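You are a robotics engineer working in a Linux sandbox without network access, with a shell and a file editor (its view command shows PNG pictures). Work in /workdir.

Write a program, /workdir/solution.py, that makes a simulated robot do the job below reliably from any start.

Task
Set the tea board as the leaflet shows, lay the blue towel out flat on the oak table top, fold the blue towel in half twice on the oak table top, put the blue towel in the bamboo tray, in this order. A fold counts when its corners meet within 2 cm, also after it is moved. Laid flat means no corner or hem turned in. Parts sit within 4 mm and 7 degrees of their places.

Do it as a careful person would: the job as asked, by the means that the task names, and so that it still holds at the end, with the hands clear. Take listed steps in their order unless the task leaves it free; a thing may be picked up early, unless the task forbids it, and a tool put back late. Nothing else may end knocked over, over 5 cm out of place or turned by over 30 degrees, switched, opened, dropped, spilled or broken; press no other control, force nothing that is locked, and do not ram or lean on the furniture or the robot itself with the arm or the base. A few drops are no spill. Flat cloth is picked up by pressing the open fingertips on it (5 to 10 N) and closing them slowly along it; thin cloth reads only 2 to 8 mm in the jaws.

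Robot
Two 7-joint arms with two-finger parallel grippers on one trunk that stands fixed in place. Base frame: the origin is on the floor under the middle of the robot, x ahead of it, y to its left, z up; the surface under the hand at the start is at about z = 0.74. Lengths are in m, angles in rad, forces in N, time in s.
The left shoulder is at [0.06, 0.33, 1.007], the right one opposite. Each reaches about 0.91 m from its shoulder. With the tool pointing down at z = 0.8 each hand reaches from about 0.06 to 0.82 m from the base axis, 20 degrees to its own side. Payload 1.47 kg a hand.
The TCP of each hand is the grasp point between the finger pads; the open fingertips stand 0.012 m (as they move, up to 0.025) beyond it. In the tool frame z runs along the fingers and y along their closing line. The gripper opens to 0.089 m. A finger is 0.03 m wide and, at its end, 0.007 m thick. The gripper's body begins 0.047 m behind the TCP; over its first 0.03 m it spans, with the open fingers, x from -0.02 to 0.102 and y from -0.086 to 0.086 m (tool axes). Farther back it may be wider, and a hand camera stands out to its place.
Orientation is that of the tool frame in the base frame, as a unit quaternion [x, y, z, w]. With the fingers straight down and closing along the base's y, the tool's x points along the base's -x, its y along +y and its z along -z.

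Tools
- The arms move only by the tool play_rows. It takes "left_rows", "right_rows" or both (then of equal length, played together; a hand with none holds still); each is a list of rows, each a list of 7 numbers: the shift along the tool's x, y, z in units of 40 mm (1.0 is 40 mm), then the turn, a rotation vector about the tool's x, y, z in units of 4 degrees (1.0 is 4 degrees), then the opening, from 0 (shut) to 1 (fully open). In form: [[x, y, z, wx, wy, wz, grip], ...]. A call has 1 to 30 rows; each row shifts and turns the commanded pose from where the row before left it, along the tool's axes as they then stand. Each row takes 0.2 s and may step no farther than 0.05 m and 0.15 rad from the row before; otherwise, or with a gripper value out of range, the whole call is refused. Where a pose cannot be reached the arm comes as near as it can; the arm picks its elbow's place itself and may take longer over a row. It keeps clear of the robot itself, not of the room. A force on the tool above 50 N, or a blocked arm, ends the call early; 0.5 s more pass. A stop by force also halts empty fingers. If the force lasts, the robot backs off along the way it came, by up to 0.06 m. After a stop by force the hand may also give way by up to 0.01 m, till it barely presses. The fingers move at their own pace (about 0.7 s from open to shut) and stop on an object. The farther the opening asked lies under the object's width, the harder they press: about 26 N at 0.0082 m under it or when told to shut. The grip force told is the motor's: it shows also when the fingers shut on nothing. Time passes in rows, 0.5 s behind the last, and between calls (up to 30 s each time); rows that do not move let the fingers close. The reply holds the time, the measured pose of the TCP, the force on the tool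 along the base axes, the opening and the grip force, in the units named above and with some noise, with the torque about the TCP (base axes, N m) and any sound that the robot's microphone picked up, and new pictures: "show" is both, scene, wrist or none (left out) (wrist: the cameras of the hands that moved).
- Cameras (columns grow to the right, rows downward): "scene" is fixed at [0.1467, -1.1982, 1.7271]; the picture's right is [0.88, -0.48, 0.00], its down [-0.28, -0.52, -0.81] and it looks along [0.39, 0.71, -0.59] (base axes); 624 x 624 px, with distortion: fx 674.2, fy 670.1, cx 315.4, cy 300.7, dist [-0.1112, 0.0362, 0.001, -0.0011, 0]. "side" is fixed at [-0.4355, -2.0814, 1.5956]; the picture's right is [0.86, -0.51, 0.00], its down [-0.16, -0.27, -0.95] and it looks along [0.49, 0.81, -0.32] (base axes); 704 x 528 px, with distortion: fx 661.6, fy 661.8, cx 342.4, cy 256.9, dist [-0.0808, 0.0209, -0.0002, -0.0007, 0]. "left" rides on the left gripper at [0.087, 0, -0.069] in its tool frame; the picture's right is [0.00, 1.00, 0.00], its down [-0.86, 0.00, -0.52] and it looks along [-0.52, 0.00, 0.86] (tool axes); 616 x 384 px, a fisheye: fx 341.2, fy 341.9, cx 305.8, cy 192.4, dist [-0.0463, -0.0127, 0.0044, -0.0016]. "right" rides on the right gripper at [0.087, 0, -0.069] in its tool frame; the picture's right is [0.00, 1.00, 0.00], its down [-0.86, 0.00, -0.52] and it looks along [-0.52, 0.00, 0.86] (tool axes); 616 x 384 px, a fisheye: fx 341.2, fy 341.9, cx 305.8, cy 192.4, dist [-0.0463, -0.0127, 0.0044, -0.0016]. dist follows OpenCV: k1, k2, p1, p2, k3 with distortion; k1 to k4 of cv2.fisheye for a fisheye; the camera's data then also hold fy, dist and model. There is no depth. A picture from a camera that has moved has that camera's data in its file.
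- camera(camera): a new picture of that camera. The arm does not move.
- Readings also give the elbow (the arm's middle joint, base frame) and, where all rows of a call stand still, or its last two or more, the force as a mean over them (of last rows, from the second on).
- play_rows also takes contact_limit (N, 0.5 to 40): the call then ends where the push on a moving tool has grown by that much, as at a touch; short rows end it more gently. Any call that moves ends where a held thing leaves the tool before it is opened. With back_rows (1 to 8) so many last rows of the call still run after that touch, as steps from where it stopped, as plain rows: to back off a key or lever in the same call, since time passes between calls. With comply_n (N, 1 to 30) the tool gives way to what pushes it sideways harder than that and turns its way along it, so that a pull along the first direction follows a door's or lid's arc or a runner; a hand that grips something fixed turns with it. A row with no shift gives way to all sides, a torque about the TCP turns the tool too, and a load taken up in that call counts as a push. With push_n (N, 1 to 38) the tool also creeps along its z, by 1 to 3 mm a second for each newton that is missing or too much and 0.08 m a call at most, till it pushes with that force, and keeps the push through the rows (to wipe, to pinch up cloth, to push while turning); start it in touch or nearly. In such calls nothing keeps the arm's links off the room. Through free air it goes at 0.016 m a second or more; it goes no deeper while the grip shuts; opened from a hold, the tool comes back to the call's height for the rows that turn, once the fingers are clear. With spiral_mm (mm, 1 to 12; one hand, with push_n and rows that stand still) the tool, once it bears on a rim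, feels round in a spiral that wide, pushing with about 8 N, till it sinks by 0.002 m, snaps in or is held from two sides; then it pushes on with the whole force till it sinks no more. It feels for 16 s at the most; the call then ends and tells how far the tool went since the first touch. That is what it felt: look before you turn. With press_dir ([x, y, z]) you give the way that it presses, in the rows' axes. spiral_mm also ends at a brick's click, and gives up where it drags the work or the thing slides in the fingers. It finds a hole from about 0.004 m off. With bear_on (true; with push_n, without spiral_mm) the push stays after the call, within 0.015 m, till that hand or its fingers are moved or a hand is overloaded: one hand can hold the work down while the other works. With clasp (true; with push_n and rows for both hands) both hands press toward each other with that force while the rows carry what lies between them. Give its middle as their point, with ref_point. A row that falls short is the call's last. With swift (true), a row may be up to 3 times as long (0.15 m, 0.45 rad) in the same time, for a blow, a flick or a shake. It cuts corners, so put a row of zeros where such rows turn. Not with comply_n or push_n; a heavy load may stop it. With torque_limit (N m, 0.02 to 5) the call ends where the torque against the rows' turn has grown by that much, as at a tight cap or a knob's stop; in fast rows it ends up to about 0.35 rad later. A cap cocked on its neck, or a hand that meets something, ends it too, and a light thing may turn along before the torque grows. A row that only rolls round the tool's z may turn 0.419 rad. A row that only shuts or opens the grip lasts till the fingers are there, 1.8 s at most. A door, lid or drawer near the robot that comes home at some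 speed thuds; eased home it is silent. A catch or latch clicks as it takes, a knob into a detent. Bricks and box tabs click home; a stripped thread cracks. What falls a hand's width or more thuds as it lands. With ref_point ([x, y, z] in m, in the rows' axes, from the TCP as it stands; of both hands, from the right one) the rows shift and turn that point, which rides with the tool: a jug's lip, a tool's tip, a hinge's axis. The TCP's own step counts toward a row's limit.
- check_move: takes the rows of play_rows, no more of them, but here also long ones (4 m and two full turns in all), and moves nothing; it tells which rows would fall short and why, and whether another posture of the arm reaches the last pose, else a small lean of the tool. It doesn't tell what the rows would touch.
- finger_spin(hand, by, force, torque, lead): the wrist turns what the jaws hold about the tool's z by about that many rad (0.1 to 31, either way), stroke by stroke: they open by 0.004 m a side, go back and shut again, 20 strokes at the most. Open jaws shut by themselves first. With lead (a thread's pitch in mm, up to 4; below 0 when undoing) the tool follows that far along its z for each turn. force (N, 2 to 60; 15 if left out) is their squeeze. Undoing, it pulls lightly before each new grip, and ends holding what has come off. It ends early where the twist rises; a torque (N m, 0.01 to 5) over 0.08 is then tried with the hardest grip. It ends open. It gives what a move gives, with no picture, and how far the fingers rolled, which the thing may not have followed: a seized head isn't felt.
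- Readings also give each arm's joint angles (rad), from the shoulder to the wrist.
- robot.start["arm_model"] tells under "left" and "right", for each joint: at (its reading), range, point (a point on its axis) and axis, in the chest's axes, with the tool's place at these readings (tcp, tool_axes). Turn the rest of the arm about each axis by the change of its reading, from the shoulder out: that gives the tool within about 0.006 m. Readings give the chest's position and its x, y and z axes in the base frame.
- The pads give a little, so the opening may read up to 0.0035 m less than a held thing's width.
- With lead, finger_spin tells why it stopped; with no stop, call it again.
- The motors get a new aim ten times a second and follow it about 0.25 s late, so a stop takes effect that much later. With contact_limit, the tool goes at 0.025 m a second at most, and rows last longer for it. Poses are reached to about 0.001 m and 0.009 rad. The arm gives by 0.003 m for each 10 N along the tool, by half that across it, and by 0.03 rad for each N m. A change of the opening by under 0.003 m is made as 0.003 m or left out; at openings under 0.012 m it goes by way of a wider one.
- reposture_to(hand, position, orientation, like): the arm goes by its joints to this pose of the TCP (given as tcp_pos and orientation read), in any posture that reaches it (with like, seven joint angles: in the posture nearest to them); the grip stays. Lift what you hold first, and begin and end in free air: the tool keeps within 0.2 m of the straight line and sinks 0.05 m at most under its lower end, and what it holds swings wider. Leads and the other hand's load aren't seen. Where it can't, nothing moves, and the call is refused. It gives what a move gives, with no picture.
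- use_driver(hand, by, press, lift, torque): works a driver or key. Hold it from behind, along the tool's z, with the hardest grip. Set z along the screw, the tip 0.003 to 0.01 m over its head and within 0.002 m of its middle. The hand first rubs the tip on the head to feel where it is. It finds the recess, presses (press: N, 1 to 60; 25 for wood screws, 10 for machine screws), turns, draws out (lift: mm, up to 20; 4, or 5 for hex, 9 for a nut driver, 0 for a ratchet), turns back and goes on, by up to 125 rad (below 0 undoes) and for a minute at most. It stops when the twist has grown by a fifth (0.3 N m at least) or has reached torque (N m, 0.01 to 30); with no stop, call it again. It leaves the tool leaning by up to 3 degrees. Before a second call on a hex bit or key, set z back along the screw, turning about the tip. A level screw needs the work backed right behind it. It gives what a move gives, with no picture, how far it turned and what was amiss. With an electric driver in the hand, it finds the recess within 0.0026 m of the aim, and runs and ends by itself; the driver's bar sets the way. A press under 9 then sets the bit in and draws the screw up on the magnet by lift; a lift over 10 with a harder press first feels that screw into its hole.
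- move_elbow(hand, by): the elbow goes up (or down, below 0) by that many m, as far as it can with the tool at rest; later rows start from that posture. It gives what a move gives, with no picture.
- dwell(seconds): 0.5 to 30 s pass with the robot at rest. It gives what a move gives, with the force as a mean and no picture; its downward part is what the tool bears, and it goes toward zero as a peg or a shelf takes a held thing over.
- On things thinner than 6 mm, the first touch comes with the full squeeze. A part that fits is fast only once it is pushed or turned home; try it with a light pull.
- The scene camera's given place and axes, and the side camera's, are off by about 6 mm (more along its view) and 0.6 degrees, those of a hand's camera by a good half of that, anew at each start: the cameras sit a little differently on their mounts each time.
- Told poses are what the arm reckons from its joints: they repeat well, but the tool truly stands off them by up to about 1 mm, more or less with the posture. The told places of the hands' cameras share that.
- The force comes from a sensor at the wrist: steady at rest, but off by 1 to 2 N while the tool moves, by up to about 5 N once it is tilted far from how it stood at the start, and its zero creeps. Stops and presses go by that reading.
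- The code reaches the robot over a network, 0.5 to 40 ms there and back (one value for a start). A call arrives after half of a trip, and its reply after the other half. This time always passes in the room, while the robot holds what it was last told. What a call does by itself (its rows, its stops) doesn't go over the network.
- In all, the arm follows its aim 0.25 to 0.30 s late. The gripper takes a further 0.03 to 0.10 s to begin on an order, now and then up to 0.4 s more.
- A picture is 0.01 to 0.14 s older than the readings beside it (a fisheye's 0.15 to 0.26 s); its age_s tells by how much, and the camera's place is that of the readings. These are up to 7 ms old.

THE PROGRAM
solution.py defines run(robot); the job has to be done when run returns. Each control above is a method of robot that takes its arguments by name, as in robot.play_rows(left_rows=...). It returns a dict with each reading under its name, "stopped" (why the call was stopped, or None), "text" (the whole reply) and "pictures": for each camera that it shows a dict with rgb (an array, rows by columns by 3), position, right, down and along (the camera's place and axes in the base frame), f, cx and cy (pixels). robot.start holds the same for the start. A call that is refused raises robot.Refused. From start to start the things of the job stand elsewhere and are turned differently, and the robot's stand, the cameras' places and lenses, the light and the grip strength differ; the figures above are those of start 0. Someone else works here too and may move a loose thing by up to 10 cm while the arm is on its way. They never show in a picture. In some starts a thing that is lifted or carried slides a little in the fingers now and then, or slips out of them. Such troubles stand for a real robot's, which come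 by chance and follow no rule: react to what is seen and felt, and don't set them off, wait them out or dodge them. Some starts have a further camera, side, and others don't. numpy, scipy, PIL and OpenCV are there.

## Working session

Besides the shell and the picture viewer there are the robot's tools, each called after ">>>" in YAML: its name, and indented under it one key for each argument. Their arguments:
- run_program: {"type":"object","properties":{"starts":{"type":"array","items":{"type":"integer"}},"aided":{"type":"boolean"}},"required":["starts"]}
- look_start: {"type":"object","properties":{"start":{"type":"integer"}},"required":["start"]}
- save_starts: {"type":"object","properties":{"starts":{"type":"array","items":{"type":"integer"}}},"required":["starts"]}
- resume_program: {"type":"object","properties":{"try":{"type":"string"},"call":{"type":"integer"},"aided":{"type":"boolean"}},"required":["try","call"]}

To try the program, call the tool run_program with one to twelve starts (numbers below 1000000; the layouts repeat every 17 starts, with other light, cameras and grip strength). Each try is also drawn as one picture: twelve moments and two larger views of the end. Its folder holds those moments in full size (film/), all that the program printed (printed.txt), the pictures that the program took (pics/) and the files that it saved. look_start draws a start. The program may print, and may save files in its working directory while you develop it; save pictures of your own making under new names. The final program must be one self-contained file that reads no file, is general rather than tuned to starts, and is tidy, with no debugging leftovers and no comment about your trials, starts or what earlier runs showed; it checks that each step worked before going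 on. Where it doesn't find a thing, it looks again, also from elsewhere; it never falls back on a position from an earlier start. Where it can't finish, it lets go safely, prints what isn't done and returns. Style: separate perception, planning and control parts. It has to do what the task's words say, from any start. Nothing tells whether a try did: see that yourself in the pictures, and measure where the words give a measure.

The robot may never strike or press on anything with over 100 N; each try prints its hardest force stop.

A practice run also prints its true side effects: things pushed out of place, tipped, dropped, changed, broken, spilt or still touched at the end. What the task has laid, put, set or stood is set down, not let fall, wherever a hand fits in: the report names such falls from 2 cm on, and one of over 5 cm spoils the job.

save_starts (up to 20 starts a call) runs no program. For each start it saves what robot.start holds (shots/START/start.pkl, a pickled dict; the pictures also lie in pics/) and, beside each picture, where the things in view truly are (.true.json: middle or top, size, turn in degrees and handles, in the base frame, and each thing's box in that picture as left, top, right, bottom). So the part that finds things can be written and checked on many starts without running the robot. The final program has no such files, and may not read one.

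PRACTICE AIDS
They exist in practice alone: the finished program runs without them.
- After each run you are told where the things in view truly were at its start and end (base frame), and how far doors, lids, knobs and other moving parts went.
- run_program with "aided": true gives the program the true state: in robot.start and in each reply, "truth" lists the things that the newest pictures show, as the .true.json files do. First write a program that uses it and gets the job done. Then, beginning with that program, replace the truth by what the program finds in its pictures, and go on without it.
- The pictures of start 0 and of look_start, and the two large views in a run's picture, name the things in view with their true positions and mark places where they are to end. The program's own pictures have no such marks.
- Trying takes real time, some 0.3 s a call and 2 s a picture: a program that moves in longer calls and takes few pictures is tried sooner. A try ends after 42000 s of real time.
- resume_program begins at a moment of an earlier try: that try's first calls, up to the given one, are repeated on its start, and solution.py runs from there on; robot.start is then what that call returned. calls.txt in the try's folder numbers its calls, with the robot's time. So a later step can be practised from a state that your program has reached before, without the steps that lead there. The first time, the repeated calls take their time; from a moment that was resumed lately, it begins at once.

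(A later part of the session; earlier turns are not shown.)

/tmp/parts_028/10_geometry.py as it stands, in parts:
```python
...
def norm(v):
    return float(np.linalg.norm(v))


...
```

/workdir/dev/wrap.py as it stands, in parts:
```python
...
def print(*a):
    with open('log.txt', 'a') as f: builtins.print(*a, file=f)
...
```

```bash
cd /workdir; cat dev/folds.py; python3 dev/folds.py 028 | cut -c1-250; python3 dev/folds.py 029 | cut -c1-250
```

```text
"""numbers of the folds: folds.py RUN"""
import sys, glob, re, numpy as np
for r in sorted(glob.glob('/workdir/runs/%s_start*' % sys.argv[1]), key=lambda r: int(r.split('start')[1])):
    on = False
    for l in open(r + '/log.txt'):
        C = np.array(eval(l[l.rindex('[['):])) * 1000 - [0, 0, 740] if ']]' in l and 'd01' in l else None
        c = lambda: ' '.join('(%d %d %d)' % tuple(np.round(p)) for p in C) + ' top%d' % round(float(l.split('top ')[1].split()[0]) * 1000 - 740) if C is not None else ''
        if l.startswith('VARIANT'): v = l.strip(); on = False
        if l.startswith('SPREAD'): on = True; print('==', r.split('start')[1], v, '\n   flat ', c())
        if not on: continue
        if l.startswith(('    pinch', '    shift', '    scoop')): print('  ', l.strip()[:70])
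        if l.startswith('  TAKE'): print('  ', l.strip()[:150])
        if l.startswith(('    hang', '    lay_down', '    draw')): print('  ', l.split()[0], l.split()[1][0], c())
        if l.startswith('LOOK'): sides = re.search(r'sides.*rag \d+', l)
        if l.startswith(('FOLD', 'STOW')):
            print('  ', ' '.join(l.split()[:7]), sides and sides.group(0), c())
            if l.startswith('STOW') or 'False' in l: on = False
== 408 VARIANT 0.052 0.044 0.2 
   flat  (608 -197 1) (314 -193 -5) (324 101 -7) (614 94 1) top7
   pinch True {'right': 0.0024, 'left': 0.0024} call 222
   TAKE True turn 0.12 merit 0.029 {'right': ([0.461, -0.172], 180, -1.57), 'left': ([0.468, 0.072], 179, 4.69)}
   hang T (406 -205 15) (374 -179 18) (367 79 9) (368 86 11) top160
   lay_down T (467 -204 1) (460 -188 2) (432 89 1) (435 92 1) top26
   FOLD1 True 18.4 call 234 misfit 6.1 sides [296 143 289 149] gaps [4 7 0 2] rag 6 (466 -204 1) (459 -187 2) (432 89 1) (435 92 1) top23
   pinch True {'left': 0.006} call 245
   TAKE True turn 0.00 merit 0.030 {'left': ([0.574, -0.046], 95, 3.23)}
   shift_grip True {'left': 0.0036} call 251
   hang T (397 -128 48) (400 -137 53) (392 -104 53) (396 -113 49) top196
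   lay_down T (401 -21 2) (404 -21 3) (395 -2 2) (403 -15 1) top39
   draw T (415 45 2) (417 47 4) (406 61 2) (416 50 1) top53
   FOLD2 True 18.7 call 262 misfit 6.0 sides [153 147 148 154] gaps [11  1  2  3] rag 9 (415 45 2) (417 46 4) (406 61 2) (416 49 1) top40
   scoop True {'left': 0.0041} call 269
   draw T (412 194 8) (415 195 10) (406 204 7) (413 196 6) top42
   STOWED True 12.4 call 275 misfit 5.8 sides [150 152 148 142] gaps [1 8 2 2] rag 5 (412 197 8) (414 199 10) (405 207 7) (413 199 6) top20
== 408 VARIANT 0.052 0.072 0.2 
   flat  (640 -193 7) (631 98 5) (339 87 2) (349 -204 1) top11
   pinch True {'right': 0.0024, 'left': 0.0024} call 419
   TAKE True turn -0.04 merit 0.029 {'right': ([0.493, -0.175], 3, -1.53), 'left': ([0.484, 0.069], 2, 4.76)}
   hang T (385 -177 27) (391 113 26) (375 117 27) (379 -174 30) top173
   lay_down T (462 -179 1) (464 116 1) (464 118 4) (460 -175 3) top39
   FOLD1 True 4.6 call 431 misfit 5.5 sides [299 149 289 146] gaps [7 7 2 1] rag 5 (461 -179 1) (463 116 1) (462 117 3) (460 -175 3) top13
   pinch True {'left': 0.0068} call 442
   TAKE True turn 0.00 merit 0.030 {'left': ([0.586, -0.03], 91, 0.01)}
   shift_grip True {'left': 0.0077} call 448
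   hang T (447 -129 17) (410 -132 43) (398 -119 52) (423 -143 45) top181
   lay_down T (454 -43 1) (408 -19 6) (399 -5 2) (437 -34 2) top45
   draw T (466 21 1) (420 51 6) (409 62 2) (446 40 1) top61
== 426 VARIANT 0.052 0.072 0.2 
   flat  (720 -101 1) (430 -103 1) (418 184 1) (710 193 1) top10
   pinch True {'right': 0.0032, 'left': 0.0025} call 173
   TAKE True turn -0.03 merit 0.029 {'right': ([0.573, -0.075], 0, -1.57), 'left': ([0.567, 0.167], 1, 4.73)}
   hang T (339 -124 29) (322 -113 28) (328 174 27) (330 170 30) top171
   lay_down T (426 -125 6) (423 -116 7) (420 173 2) (422 172 1) top38
   FOLD1 True 9.7 call 185 misfit 18.4 sides [129 288 136 294] gaps [4 2 1 7] rag 16 (425 -125 5) (422 -116 7) (419 173 2) (421 172 1) top26
   pinch True {'left': 0.0076} call 197
   TAKE True turn 0.00 merit 0.030 {'left': ([0.53, 0.026], 90, 0.0)}
   shift_grip True {'left': 0.0097} call 203
   hang T (451 -69 9) (373 -69 42) (375 -42 26) (505 54 4) top176
   lay_down F (450 -70 5) (366 37 2) (373 21 1) (507 55 1) top90
   FOLD2 False 143.5 call 220 misfit inf None (451 -70 5) (364 43 2) (373 22 1) (507 55 1) top52
== 426 VARIANT 0.052 0.044 0.0 
   flat  (589 -129 13) (305 -119 1) (306 173 1) (597 159 1) top13
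   pinch True {'right': 0.0068, 'left': 0.0025} call 372
   TAKE True turn 0.01 merit 0.030 {'right': ([0.448, -0.099], 179, -1.59), 'left': ([0.45, 0.145], 178, 4.68)}
   hang T (337 -126 24) (324 -96 23) (332 172 14) (335 162 13) top158
   lay_down T (423 -125 15) (420 -99 18) (407 169 9) (412 164 9) top31
   FOLD1 True 28.6 call 385 misfit 18.2 sides [299 129 290 140] gaps [3 5 3 2] rag 10 (419 -126 11) (414 -99 19) (406 169 8) (412 163 8) top30
   pinch True {'left': 0.0068} call 397
   TAKE True turn 0.00 merit 0.030 {'left': ([0.526, 0.027], 91, 0.02)}
   shift_grip True {'left': 0.0032} call 403
   hang T (389 -79 16) (387 -81 37) (379 -49 33) (395 -44 22) top185
   lay_down F (385 -14 7) (385 2 12) (374 17 2) (402 19 1) top98
== 444 VARIANT 0.04 0.044 0.0 
   flat  (517 155 15) (518 -135 1) (229 -131 1) (233 163 1) top15
   pinch True {'right': 0.0023, 'left': 0.0023} call 189
   TAKE True turn 0.02 merit 0.030 {'right': ([0.375, -0.109], 179, -1.59), 'left': ([0.38, 0.135], 179, 4.69)}
   hang T (255 160 23) (237 -127 20) (236 -133 13) (246 159 14) top159
   lay_down T (310 164 1) (309 -129 2) (305 -132 3) (306 162 1) top28
   FOLD1 True 5.1 call 201 misfit 2.3 sides [147 294 147 294] gaps [3 1 1 6] rag 5 (310 164 1) (309 -129 2) (305 -132 3) (306 162 1) top10
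   pinch True {'left': 0.005} call 213
   TAKE True turn 0.00 merit 0.030 {'left': ([0.432, 0.015], 90, 0.0)}
   shift_grip True {'left': 0.0043} call 219
   hang T (278 -69 31) (280 -88 35) (268 -92 37) (268 -59 34) top183
   lay_down T (269 16 8) (267 15 11) (263 16 11) (264 23 5) top35
   draw T (270 97 6) (267 96 9) (263 97 9) (264 104 4) top52
   FOLD2 True 9.9 call 231 misfit 4.7 sides [152 147 146 152] gaps [6 4 2 1] rag 7 (270 97 8) (268 96 10) (264 97 11) (265 104 5) top45
   scoop True {'left': 0.0043} call 239
   draw T (270 232 12) (268 232 15) (264 232 16) (265 237 10) top35
   STOWED True 7.3 call 245 misfit 3.6 sides [149 147 151 146] gaps [4 2 4 2] rag 3 (270 232 12) (267 232 15) (264 233 16) (265 237 10) top20
== 444 VARIANT 0.04 0.072 0.0 
   flat  (312 -130 1) (605 -153 8) (622 140 3) (329 152 11) top11
   pinch True {'right': 0.0023, 'left': 0.0036} call 336
   TAKE True turn 0.05 merit 0.030 {'right': ([0.464, -0.117], 175, -1.65), 'left': ([0.477, 0.125], 176, 4.65)}
   hang T (244 -126 26) (248 -132 30) (241 160 27) (225 148 28) top174
   lay_down T (320 -129 1) (329 -134 1) (322 161 3) (322 153 19) top38
   FOLD1 True 17.5 call 348 misfit 19.3 sides [293 155 292 128] gaps [6 6 6 4] rag 7 (319 -130 1) (328 -134 1) (321 160 3) (321 153 19) top25
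   pinch True {'left': 0.004} call 360
   TAKE True turn 0.00 merit 0.030 {'left': ([0.442, 0.017], 95, 0.09)}
   shift_grip True {'left': 0.0033} call 366
   hang T (267 -66 35) (281 -66 18) (281 -57 15) (280 -43 37) top184
   lay_down T (261 16 1) (276 0 4) (279 2 3) (290 45 1) top44
   draw T (260 97 1) (275 80 4) (278 82 3) (289 125 1) top54
   FOLD2 True 46.3 call 378 misfit 17.6 sides [165 147 161 156] gaps [ 5 16  1 16] rag 12 (260 97 1) (275 80 4) (278 82 3) (289 124 1) top50
   scoop True {'left': 0.0033} call 386
   draw T (260 248 6) (280 232 9) (283 232 8) (280 246 6) top49
   STOWED True 28.1 call 392 misfit 15.8 sides [163 150 152 145] gaps [ 5 19  1 13] rag 14 (260 248 6) (280 232 9) (283 232 8) (280 246 6) top30
== 500 VARIANT 0.04 0.072 0.2 
   flat  (691 244 3) (683 -39 27) (408 -60 1) (399 237 1) top28
   pinch True {'right': 0.0024, 'left': 0.0036} call 288
   TAKE True turn 0.06 merit 0.005 {'right': ([0.551, -0.029], 2, -1.54), 'left': ([0.544, 0.216], 1, 4.73)}
   hang T (309 237 25) (311 -54 38) (313 -71 66) (300 224 29) top173
   lay_down T (377 245 2) (419 -43 17) (438 -57 5) (376 233 2) top38
   FOLD1 True 26.8 call 300 misfit 15.9 sides [303 153 293 132] gaps [ 3 22  7  0] rag 15 (377 245 2) (418 -43 17) (438 -57 6) (376 233 1) top26
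   pinch True {'left': 0.0048} call 311
   TAKE True turn 0.00 merit 0.030 {'left': ([0.516, 0.111], 100, 0.17)}
   shift_grip True {'left': 0.0033} call 317
   hang T (308 7 18) (309 -17 52) (306 -17 49) (317 15 46) top193
   lay_down T (314 50 1) (317 78 19) (314 72 21) (341 103 1) top41
   draw T (324 120 1) (323 150 17) (321 145 19) (348 172 1) top55
   FOLD2 True 57.3 call 329 misfit 32.0 sides [180 143 158 160] gaps [ 6 10  7 12] rag 9 (324 120 1) (324 150 18) (323 145 21) (348 172 1) top55
   scoop True {'left': 0.0027} call 338
   draw T (326 267 15) (321 299 24) (319 296 26) (314 300 9) top43
   STOWED False 35.6 call 344 misfit 38.6 sides [186 147 150 150] gaps [ 7 13  7  3] rag 10 (326 267 15) (320 299 23) (318 297 25) (314 300 9) top30
== 519 VARIANT 0.052 0.044 0.0 
   flat  (293 283 1) (573 209 1) (514 -72 1) (231 2 1) top8
   pinch True {'right': 0.0024, 'left': 0.0024} call 179
   TAKE True turn 0.22 merit 0.030 {'right': ([0.377, -0.011], 166, -1.82), 'left': ([0.429, 0.224], 165, 4.44)}
   hang T (286 260 12) (304 244 13) (301 -43 14) (289 -33 12) top158
   lay_down T (356 262 1) (361 252 1) (360 -42 1) (355 -33 4) top26
   FOLD1 True 10.7 call 191 misfit 8.3 sides [149 287 146 303] gaps [10  1  0  7] rag 7 (355 261 1) (360 252 1) (359 -42 1) (354 -33 4) top17
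   pinch True {'left': 0.0036} call 202
   TAKE True turn 0.00 merit 0.030 {'left': ([0.481, 0.113], 91, 0.01)}
   shift_grip True {'left': 0.0036} call 208
   hang T (321 44 28) (351 36 13) (341 29 14) (326 18 31) top189
   lay_down T (323 122 1) (353 99 1) (342 99 2) (326 114 5) top42
   draw T (322 201 1) (352 179 1) (341 178 2) (325 193 5) top57
   FOLD2 True 37.8 call 219 misfit 23.4 sides [171 152 148 154] gaps [ 3 15  4  7] rag 12 (322 201 1) (352 178 1) (341 178 2) (325 193 6) top34
   scoop True {'left': 0.0032} call 227
   draw T (317 350 6) (346 331 6) (336 330 8) (321 347 11) top47
   STOWED True 35.2 call 234 misfit 23.4 sides [171 152 148 145] gaps [ 4 16  4  2] rag 13 (317 351 6) (346 331 6) (336 331 8) (321 348 11) top33
== 538 VARIANT 0.052 0.072 0.0 
   flat  (596 160 7) (602 -128 1) (306 -131 1) (304 162 1) top9
   pinch True {'right': 0.0024, 'left': 0.0024} call 219
   TAKE True turn -0.01 merit 0.030 {'right': ([0.454, -0.106], 0, -1.57), 'left': ([0.452, 0.137], -1, 4.7)}
   hang T (255 159 30) (239 -131 29) (228 -131 28) (246 156 27) top174
   lay_down T (322 162 1) (322 -131 1) (321 -133 2) (318 160 2) top38
   FOLD1 True 4.6 call 231 misfit 6.4 sides [293 148 289 151] gaps [6 6 1 1] rag 4 (321 162 1) (321 -130 1) (320 -133 2) (317 160 2) top12
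   pinch True {'left': 0.004} call 242
   TAKE True turn 0.00 merit 0.030 {'left': ([0.446, 0.014], 90, -0.0)}
   shift_grip True {'left': 0.0032} call 248
   hang T (283 -57 2) (273 -76 32) (263 -78 36) (277 -55 29) top181
   lay_down T (279 -9 1) (268 16 4) (260 19 4) (272 23 1) top47
   draw T (277 70 1) (266 95 4) (258 98 3) (271 102 1) top62
   FOLD2 True 33.3 call 260 misfit 26.7 sides [174 151 155 159] gaps [ 4 19  2 15] rag 15 (277 70 1) (266 95 4) (259 98 3) (271 102 1) top60
   scoop True {'left': 0.0032} call 269
   draw T (285 214 8) (271 241 9) (265 243 9) (278 242 6) top49
   STOWED True 35.2 call 275 misfit 33.6 sides [181 157 150 146] gaps [ 6 19  4 10] rag 15 (285 214 8) (271 241 9) (265 243 9) (278 242 6) top38
== 556 VARIANT 0.04 0.044 0.2 
   flat  (555 -74 13) (272 -78 1) (265 217 1) (561 212 2) top13
   pinch True {'right': 0.0025, 'left': 0.0025} call 209
   TAKE True turn -0.01 merit 0.030 {'right': ([0.414, -0.053], 0, -1.57), 'left': ([0.412, 0.191], -1, 4.7)}
   hang T (312 -71 20) (293 -75 14) (293 220 15) (296 212 11) top160
   lay_down T (360 -79 1) (358 -76 1) (356 220 4) (357 216 2) top26
   FOLD1 True 4.6 call 221 misfit 2.8 sides [146 292 150 297] gaps [6 1 1 4] rag 5 (360 -79 1) (358 -76 1) (356 220 4) (357 216 2) top10
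   pinch True {'left': 0.0059} call 232
   TAKE True turn 0.00 merit 0.030 {'left': ([0.482, 0.071], 89, -0.01)}
   shift_grip True {'left': 0.0045} call 238
   hang T (320 3 39) (310 -24 42) (313 21 43) (312 13 43) top187
   lay_down T (328 77 2) (324 68 18) (315 108 1) (322 94 1) top40
   draw T (335 140 1) (336 140 7) (325 150 1) (332 141 1) top57
   FOLD2 True 16.7 call 249 misfit 11.8 sides [159 152 138 153] gaps [6 8 3 5] rag 7 (335 139 1) (336 139 7) (325 150 1) (332 141 1) top33
   scoop True {'left': 0.0053} call 257
   draw T (325 289 7) (327 290 14) (317 296 7) (323 290 6) top38
   STOWED True 14.1 call 264 misfit 5.8 sides [153 150 146 144] gaps [3 7 2 2] rag 5 (325 290 7) (327 292 14) (317 298 6) (323 291 6) top19
== 556 VARIANT 0.04 0.072 0.2 
   flat  (659 217 15) (683 -64 1) (403 -99 1) (369 193 1) top15
   pinch True {'right': 0.0025, 'left': 0.0045} call 405
   TAKE True turn -0.11 merit 0.029 {'right': ([0.545, -0.058], 8, -1.44), 'left': ([0.517, 0.182], 5, 4.81)}
   hang T (312 212 34) (285 -73 33) (285 -71 29) (294 217 35) top172
   lay_down T (379 221 1) (387 -71 17) (376 -73 10) (373 217 1) top38
   FOLD1 True 13.2 call 417 misfit 13.5 sides [298 156 287 134] gaps [ 8 11  7  1] rag 8 (378 221 1) (385 -71 17) (374 -73 10) (372 217 1) top22
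   pinch True {'left': 0.0109} call 428
   TAKE True turn 0.00 merit 0.030 {'left': ([0.494, 0.071], 93, 0.05)}
   shift_grip True {'left': 0.0087} call 434
   hang T (407 76 1) (432 -8 4) (296 -11 69) (331 -22 38) top192
   lay_down T (414 103 1) (445 17 1) (305 125 1) (326 78 7) top53
   draw T (419 169 2) (460 92 1) (293 177 1) (335 154 8) top66
== 574 VARIANT 0.052 0.072 0.2 
   flat  (648 149 8) (649 -144 1) (360 -154 1) (353 143 1) top8
   pinch True {'right': 0.0023, 'left': 0.0036} call 163
   TAKE True turn -0.01 merit 0.029 {'right': ([0.504, -0.123], 2, -1.54), 'left': ([0.501, 0.121], 1, 4.74)}
   hang T (392 150 29) (384 -143 25) (378 -149 26) (381 148 27) top172
   lay_down T (466 152 1) (464 -143 1) (460 -150 1) (463 149 1) top39
   FOLD1 True 8.6 call 175 misfit 13.4 sides [298 155 291 134] gaps [7 4 6 1] rag 5 (465 152 1) (464 -143 1) (459 -150 1) (462 148 1) top22
   pinch True {'left': 0.0084} call 186
   TAKE True turn 0.00 merit 0.030 {'left': ([0.585, -0.0], 93, 0.06)}
   shift_grip True {'left': 0.0107} call 192
   hang T (522 39 1) (538 -63 1) (407 -67 51) (419 -34 36) top186
   lay_down T (525 43 1) (550 -53 5) (409 29 1) (426 20 3) top49
   draw T (530 90 1) (557 23 6) (412 108 1) (428 95 4) top54
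   FOLD2 False 168.2 call 204 misfit inf None (530 90 1) (557 23 6) (412 108 1) (428 95 3) top51
== 593 VARIANT 0.052 0.044 0.0 
   flat  (615 -111 1) (322 -115 1) (320 178 2) (599 167 1) top8
   pinch True {'right': 0.0024, 'left': 0.0024} call 359
   TAKE True turn 0.00 merit 0.029 {'right': ([0.469, -0.089], -180, -1.56), 'left': ([0.469, 0.156], -180, 4.71)}
   hang T (353 -107 15) (352 -101 15) (336 189 11) (339 174 24) top159
   lay_down T (412 -107 3) (406 -104 1) (405 190 8) (426 175 9) top27
   FOLD1 True 25.3 call 371 misfit 2.9 sides [148 292 149 296] gaps [9 3 1 3] rag 6 (412 -106 3) (406 -104 1) (405 190 8) (426 176 9) top15
   pinch True {'left': 0.0065} call 382
   TAKE True turn 0.00 merit 0.030 {'left': ([0.533, 0.044], 89, -0.01)}
   shift_grip True {'left': 0.0041} call 388
   hang T (378 -24 29) (376 -22 32) (367 -2 32) (391 -5 39) top186
   lay_down T (375 65 5) (373 67 6) (363 80 2) (390 79 1) top37
   draw T (377 145 4) (375 147 5) (365 160 2) (392 160 1) top54
   FOLD2 True 27.0 call 399 misfit 6.8 sides [153 154 147 154] gaps [ 6 10  7  8] rag 7 (377 145 5) (375 147 6) (365 160 2) (392 159 1) top33
   scoop True {'left': 0.0051} call 408
   draw T (372 291 10) (370 296 11) (362 299 6) (373 291 6) top39
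== 646 VARIANT 0.022 
   flat  (735 -173 1) (448 -175 1) (441 123 1) (737 119 1) top9
   pinch True {'right': 0.0023, 'left': 0.0023} call 244
   TAKE True turn -0.01 merit 0.030 {'right': ([0.594, -0.145], 1, -4.7), 'left': ([0.59, 0.099], 0, 4.71)}
   hang T (392 -176 13) (389 -172 16) (379 123 14) (380 117 12) top159
   lay_down T (449 -178 1) (446 -176 1) (446 123 2) (448 117 1) top28
   FOLD1 True 6.4 call 254 misfit 7.6 sides [142 287 153 300] gaps [8 3 2 5] rag 10 (448 -178 1) (445 -176 1) (445 123 2) (447 117 1) top26
   pinch True {'left': 0.0075} call 259
   TAKE True turn 0.00 merit 0.030 {'left': ([0.569, -0.025], 88, 3.1)}
   shift_grip True {'left': 0.0065} call 265
   hang T (426 -129 37) (420 -136 49) (402 -113 52) (404 -108 45) top190
   lay_down T (417 -30 5) (415 -28 5) (389 -1 4) (410 -22 1) top36
   draw T (425 44 2) (423 48 2) (397 70 4) (418 50 1) top60
   FOLD2 False 38.3 call 274 misfit 27.9 sides [150 175 138 155] gaps [ 5 23  5  0] rag 19 (425 44 2) (423 47 2) (397 70 4) (418 50 1) top50
== 700 VARIANT 0.045 
   flat  (202 330 11) (491 351 5) (506 61 1) (222 47 1) top12
   pinch True {'right': 0.0029, 'left': 0.0023} call 253
   TAKE True turn 0.04 merit 0.030 {'right': ([0.36, 0.074], 4, -1.51), 'left': ([0.347, 0.317], 5, 4.79)}
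   hang T (270 336 20) (292 313 19) (313 49 15) (311 49 18) top160
   lay_down T (344 342 11) (357 343 1) (378 51 1) (375 52 1) top28
   FOLD1 True 17.8 call 263 misfit 4.9 sides [300 150 290 144] gaps [ 6 11  1  3] rag 7 (343 341 13) (356 343 1) (378 51 1) (375 52 1) top18
   pinch True {'left': 0.0081} call 268
   TAKE True turn 0.00 merit 0.030 {'left': ([0.48, 0.209], 96, 3.25)}
   shift_grip True {'left': 0.0031} call 274
   hang T (263 113 49) (270 88 34) (264 69 39) (270 58 49) top187
   lay_down T (246 192 1) (282 162 1) (274 163 2) (276 170 4) top37
   draw T (256 259 1) (291 235 1) (283 235 2) (284 243 4) top51
   FOLD2 True 42.4 call 283 misfit 15.2 sides [155 158 163 159] gaps [ 6 28  6 12] rag 21 (256 259 1) (291 235 1) (283 235 2) (284 243 4) top47
   scoop True {'left': 0.0031} call 288
   draw T (255 403 6) (291 386 6) (284 386 7) (285 394 10) top44
   STOWED False 40.2 call 293 misfit 21.6 sides [159 169 156 145] gaps [ 2 25 10  9] rag 21 (255 406 6) (291 388 6) (284 389 7) (285 396 10) top39
```

```bash
cd /workdir; for s in 646 815 682; do grep -A3 "stretch/carry" runs/029_start$s/trace.txt | grep -v towel | python3 -c "
import sys,re,numpy as np
for l in sys.stdin:
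    m=re.findall(r'\| [lr] (\[.*?\]) F(\[.*?\]) op([\d.]+)',l)
    if len(m)==2:
        a,b=[np.array(eval(x[0])) for x in m]; print(l.split('|')[0][:95].ljust(95),'d %.1f'%(1000*np.linalg.norm(a-b)),m[0][1],m[1][1],m[0][2],m[1][2])
" | head -14; done
```

```text
161 t=276.3 real=1120 hang_and_lay/stretch/carry stopped in row 6 (right hand): the force on th d 251.1 [0.9, -1.5, -0.9] [-0.6, 1.6, -0.5] 0.0023 0.0021
162 t=280.5 real=1165 g/lay_down/carry                                                          d 244.0 [0.6, -1.6, -1.0] [-0.4, 1.6, -0.4] 0.0023 0.0021
176 t=314.5 real=1474 hang_and_lay/stretch/carry stopped in row 7 (left hand): the force on the d 242.3 [-0.1, -2.0, -0.4] [0.1, 2.2, -0.4] 0.0023 0.0016
177 t=318.2 real=1510 g/lay_down/carry                                                          d 239.8 [-0.1, -0.9, -0.3] [-0.2, 0.8, 0.0] 0.0023 0.0016
198 t=360.0 real=1736 hang_and_lay/stretch/carry stopped in row 5 (left hand): the force on the d 259.7 [0.2, -1.4, -0.8] [-0.1, 1.6, -0.1] 0.0023 0.0023
199 t=366.0 real=1799 g/lay_down/carry                                                          d 252.9 [0.1, 0.0, -1.0] [-0.1, 0.1, 0.5] 0.0023 0.0023
224 t=413.0 real=2092 hang_and_lay/stretch/carry stopped in row 4 (right hand): the force on th d 257.8 [-0.2, -2.0, -0.4] [0.1, 1.8, 0.2] 0.0023 0.0023
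225 t=416.5 real=2138 g/lay_down/carry                                                          d 257.3 [-0.2, -1.9, -0.5] [0.2, 1.7, 0.2] 0.0023 0.0023
130 t=221.8 real=997 hang_and_lay/stretch/carry stopped in row 4 (left hand): the force on the  d 203.5 [-0.3, -1.2, -0.4] [0.1, 1.2, -0.1] 0.0023 0.0032
131 t=227.2 real=1063 g/lay_down/carry                                                          d 196.8 [-0.5, -0.4, 0.1] [-0.3, 0.4, 0.1] 0.0023 0.0032
153 t=274.5 real=1395 hang_and_lay/stretch/carry stopped in row 4 (left hand): the force on the d 205.7 [-0.3, -1.2, -0.7] [0.0, 1.6, -0.1] 0.0023 0.0029
154 t=278.1 real=1435 g/lay_down/carry                                                          d 203.2 [-0.2, 0.2, -0.3] [-0.3, 0.3, 0.0] 0.0023 0.0029
175 t=321.1 real=1697 hang_and_lay/stretch/carry stopped in row 5 (left hand): the force on the d 208.3 [0.1, -1.3, -0.5] [-0.1, 1.6, 0.2] 0.0023 0.0023
176 t=327.4 real=1771 g/lay_down/carry                                                          d 202.4 [0.1, 0.1, -0.3] [-0.5, 0.2, 0.1] 0.0023 0.0023
204 t=387.5 real=2161 hang_and_lay/stretch/carry stopped in row 4 (left hand): the force on the d 210.6 [0.0, -1.0, -0.3] [-0.2, 1.5, -0.3] 0.0029 0.0023
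205 t=391.2 real=2205 g/lay_down/carry                                                          d 204.1 [0.0, 0.4, 0.4] [-0.2, 0.2, -0.1] 0.0029 0.0023
228 t=443.3 real=2576 hang_and_lay/stretch/carry stopped in row 3 (right hand): the force on th d 195.6 [0.2, -2.0, 0.2] [-0.1, 1.5, -0.1] 0.0023 0.0023
229 t=447.2 real=2625 g/lay_down/carry                                                          d 192.2 [0.2, 0.1, 0.1] [0.4, 0.2, 0.3] 0.0023 0.0023
248 t=485.2 real=2891 hang_and_lay/stretch/carry stopped in row 4 (left hand): the force on the d 205.6 [0.1, -2.0, -0.3] [0.1, 1.8, -0.4] 0.0023 0.0023
249 t=488.9 real=2934 g/lay_down/carry                                                          d 200.0 [-0.1, -0.3, 0.0] [-0.1, 0.3, -0.1] 0.0023 0.0023
267 t=519.1 real=3146 hang_and_lay/stretch/carry stopped in row 4 (left hand): the force on the d 207.2 [-0.2, -2.2, -0.2] [0.0, 2.2, -0.2] 0.0023 0.0023
268 t=524.5 real=3214 g/lay_down/carry                                                          d 201.2 [-0.3, -1.3, 0.0] [-0.4, 0.9, 0.3] 0.0023 0.0023
155 t=275.2 real=1392 hang_and_lay/stretch/carry stopped in row 10 (left hand): the force on th d 241.3 [0.2, -1.8, -0.2] [-0.2, 1.9, -0.2] 0.0036 0.0032
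156 t=280.5 real=1466 g/lay_down/carry                                                          d 238.4 [0.4, -1.7, 0.4] [-0.2, 1.6, 0.2] 0.0036 0.0032
185 t=355.1 real=2029 hang_and_lay/stretch/carry stopped in row 8 (right hand): the force on th d 271.3 [0.3, -2.1, 0.2] [0.4, 2.2, -0.4] 0.0024 0.0036
186 t=360.6 real=2116 g/lay_down/carry                                                          d 266.0 [0.4, -1.6, 0.7] [-0.2, 1.8, -0.1] 0.0024 0.0036
205 t=399.5 real=2449 hang_and_lay/stretch/carry stopped in row 5 (right hand): the force on th d 250.3 [0.3, -2.0, 0.5] [0.2, 1.8, -0.2] 0.0028 0.0024
206 t=403.0 real=2500 g/lay_down/carry                                                          d 249.2 [0.1, -0.6, 1.2] [0.2, 0.2, 0.3] 0.0028 0.0024
228 t=439.1 real=2770 hang_and_lay/stretch/carry stopped in row 4 (right hand): the force on th d 249.3 [0.2, -1.8, 0.2] [0.2, 1.8, 0.0] 0.0024 0.0024
229 t=443.2 real=2819 g/lay_down/carry                                                          d 244.7 [0.7, -1.3, 1.3] [0.2, 1.3, -0.1] 0.0024 0.0024
269 t=525.8 real=3334 hang_and_lay/stretch/carry stopped in row 6 (left hand): the force on the d 248.0 [0.1, -1.9, 0.4] [0.2, 1.6, 0.0] 0.0024 0.0024
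270 t=529.5 real=3376 g/lay_down/carry                                                          d 247.5 [-0.4, -0.8, 0.2] [-0.1, 0.7, 0.1] 0.0024 0.0024
288 t=564.5 real=3602 hang_and_lay/stretch/carry stopped in row 5 (left hand): the force on the d 252.2 [0.0, -1.3, 0.2] [0.2, 1.3, -0.4] 0.0024 0.0024
289 t=568.0 real=3640 g/lay_down/carry                                                          d 248.9 [0.0, 0.4, 0.2] [0.0, -0.1, 0.0] 0.0024 0.0024
307 t=595.3 real=3844 hang_and_lay/stretch/carry stopped in row 4 (left hand): the force on the d 253.0 [0.1, -2.4, 0.0] [-0.1, 2.6, -0.3] 0.0024 0.0024
308 t=599.0 real=3893 g/lay_down/carry                                                          d 251.6 [0.0, -0.7, 0.2] [0.1, 0.8, -0.1] 0.0024 0.0024
```

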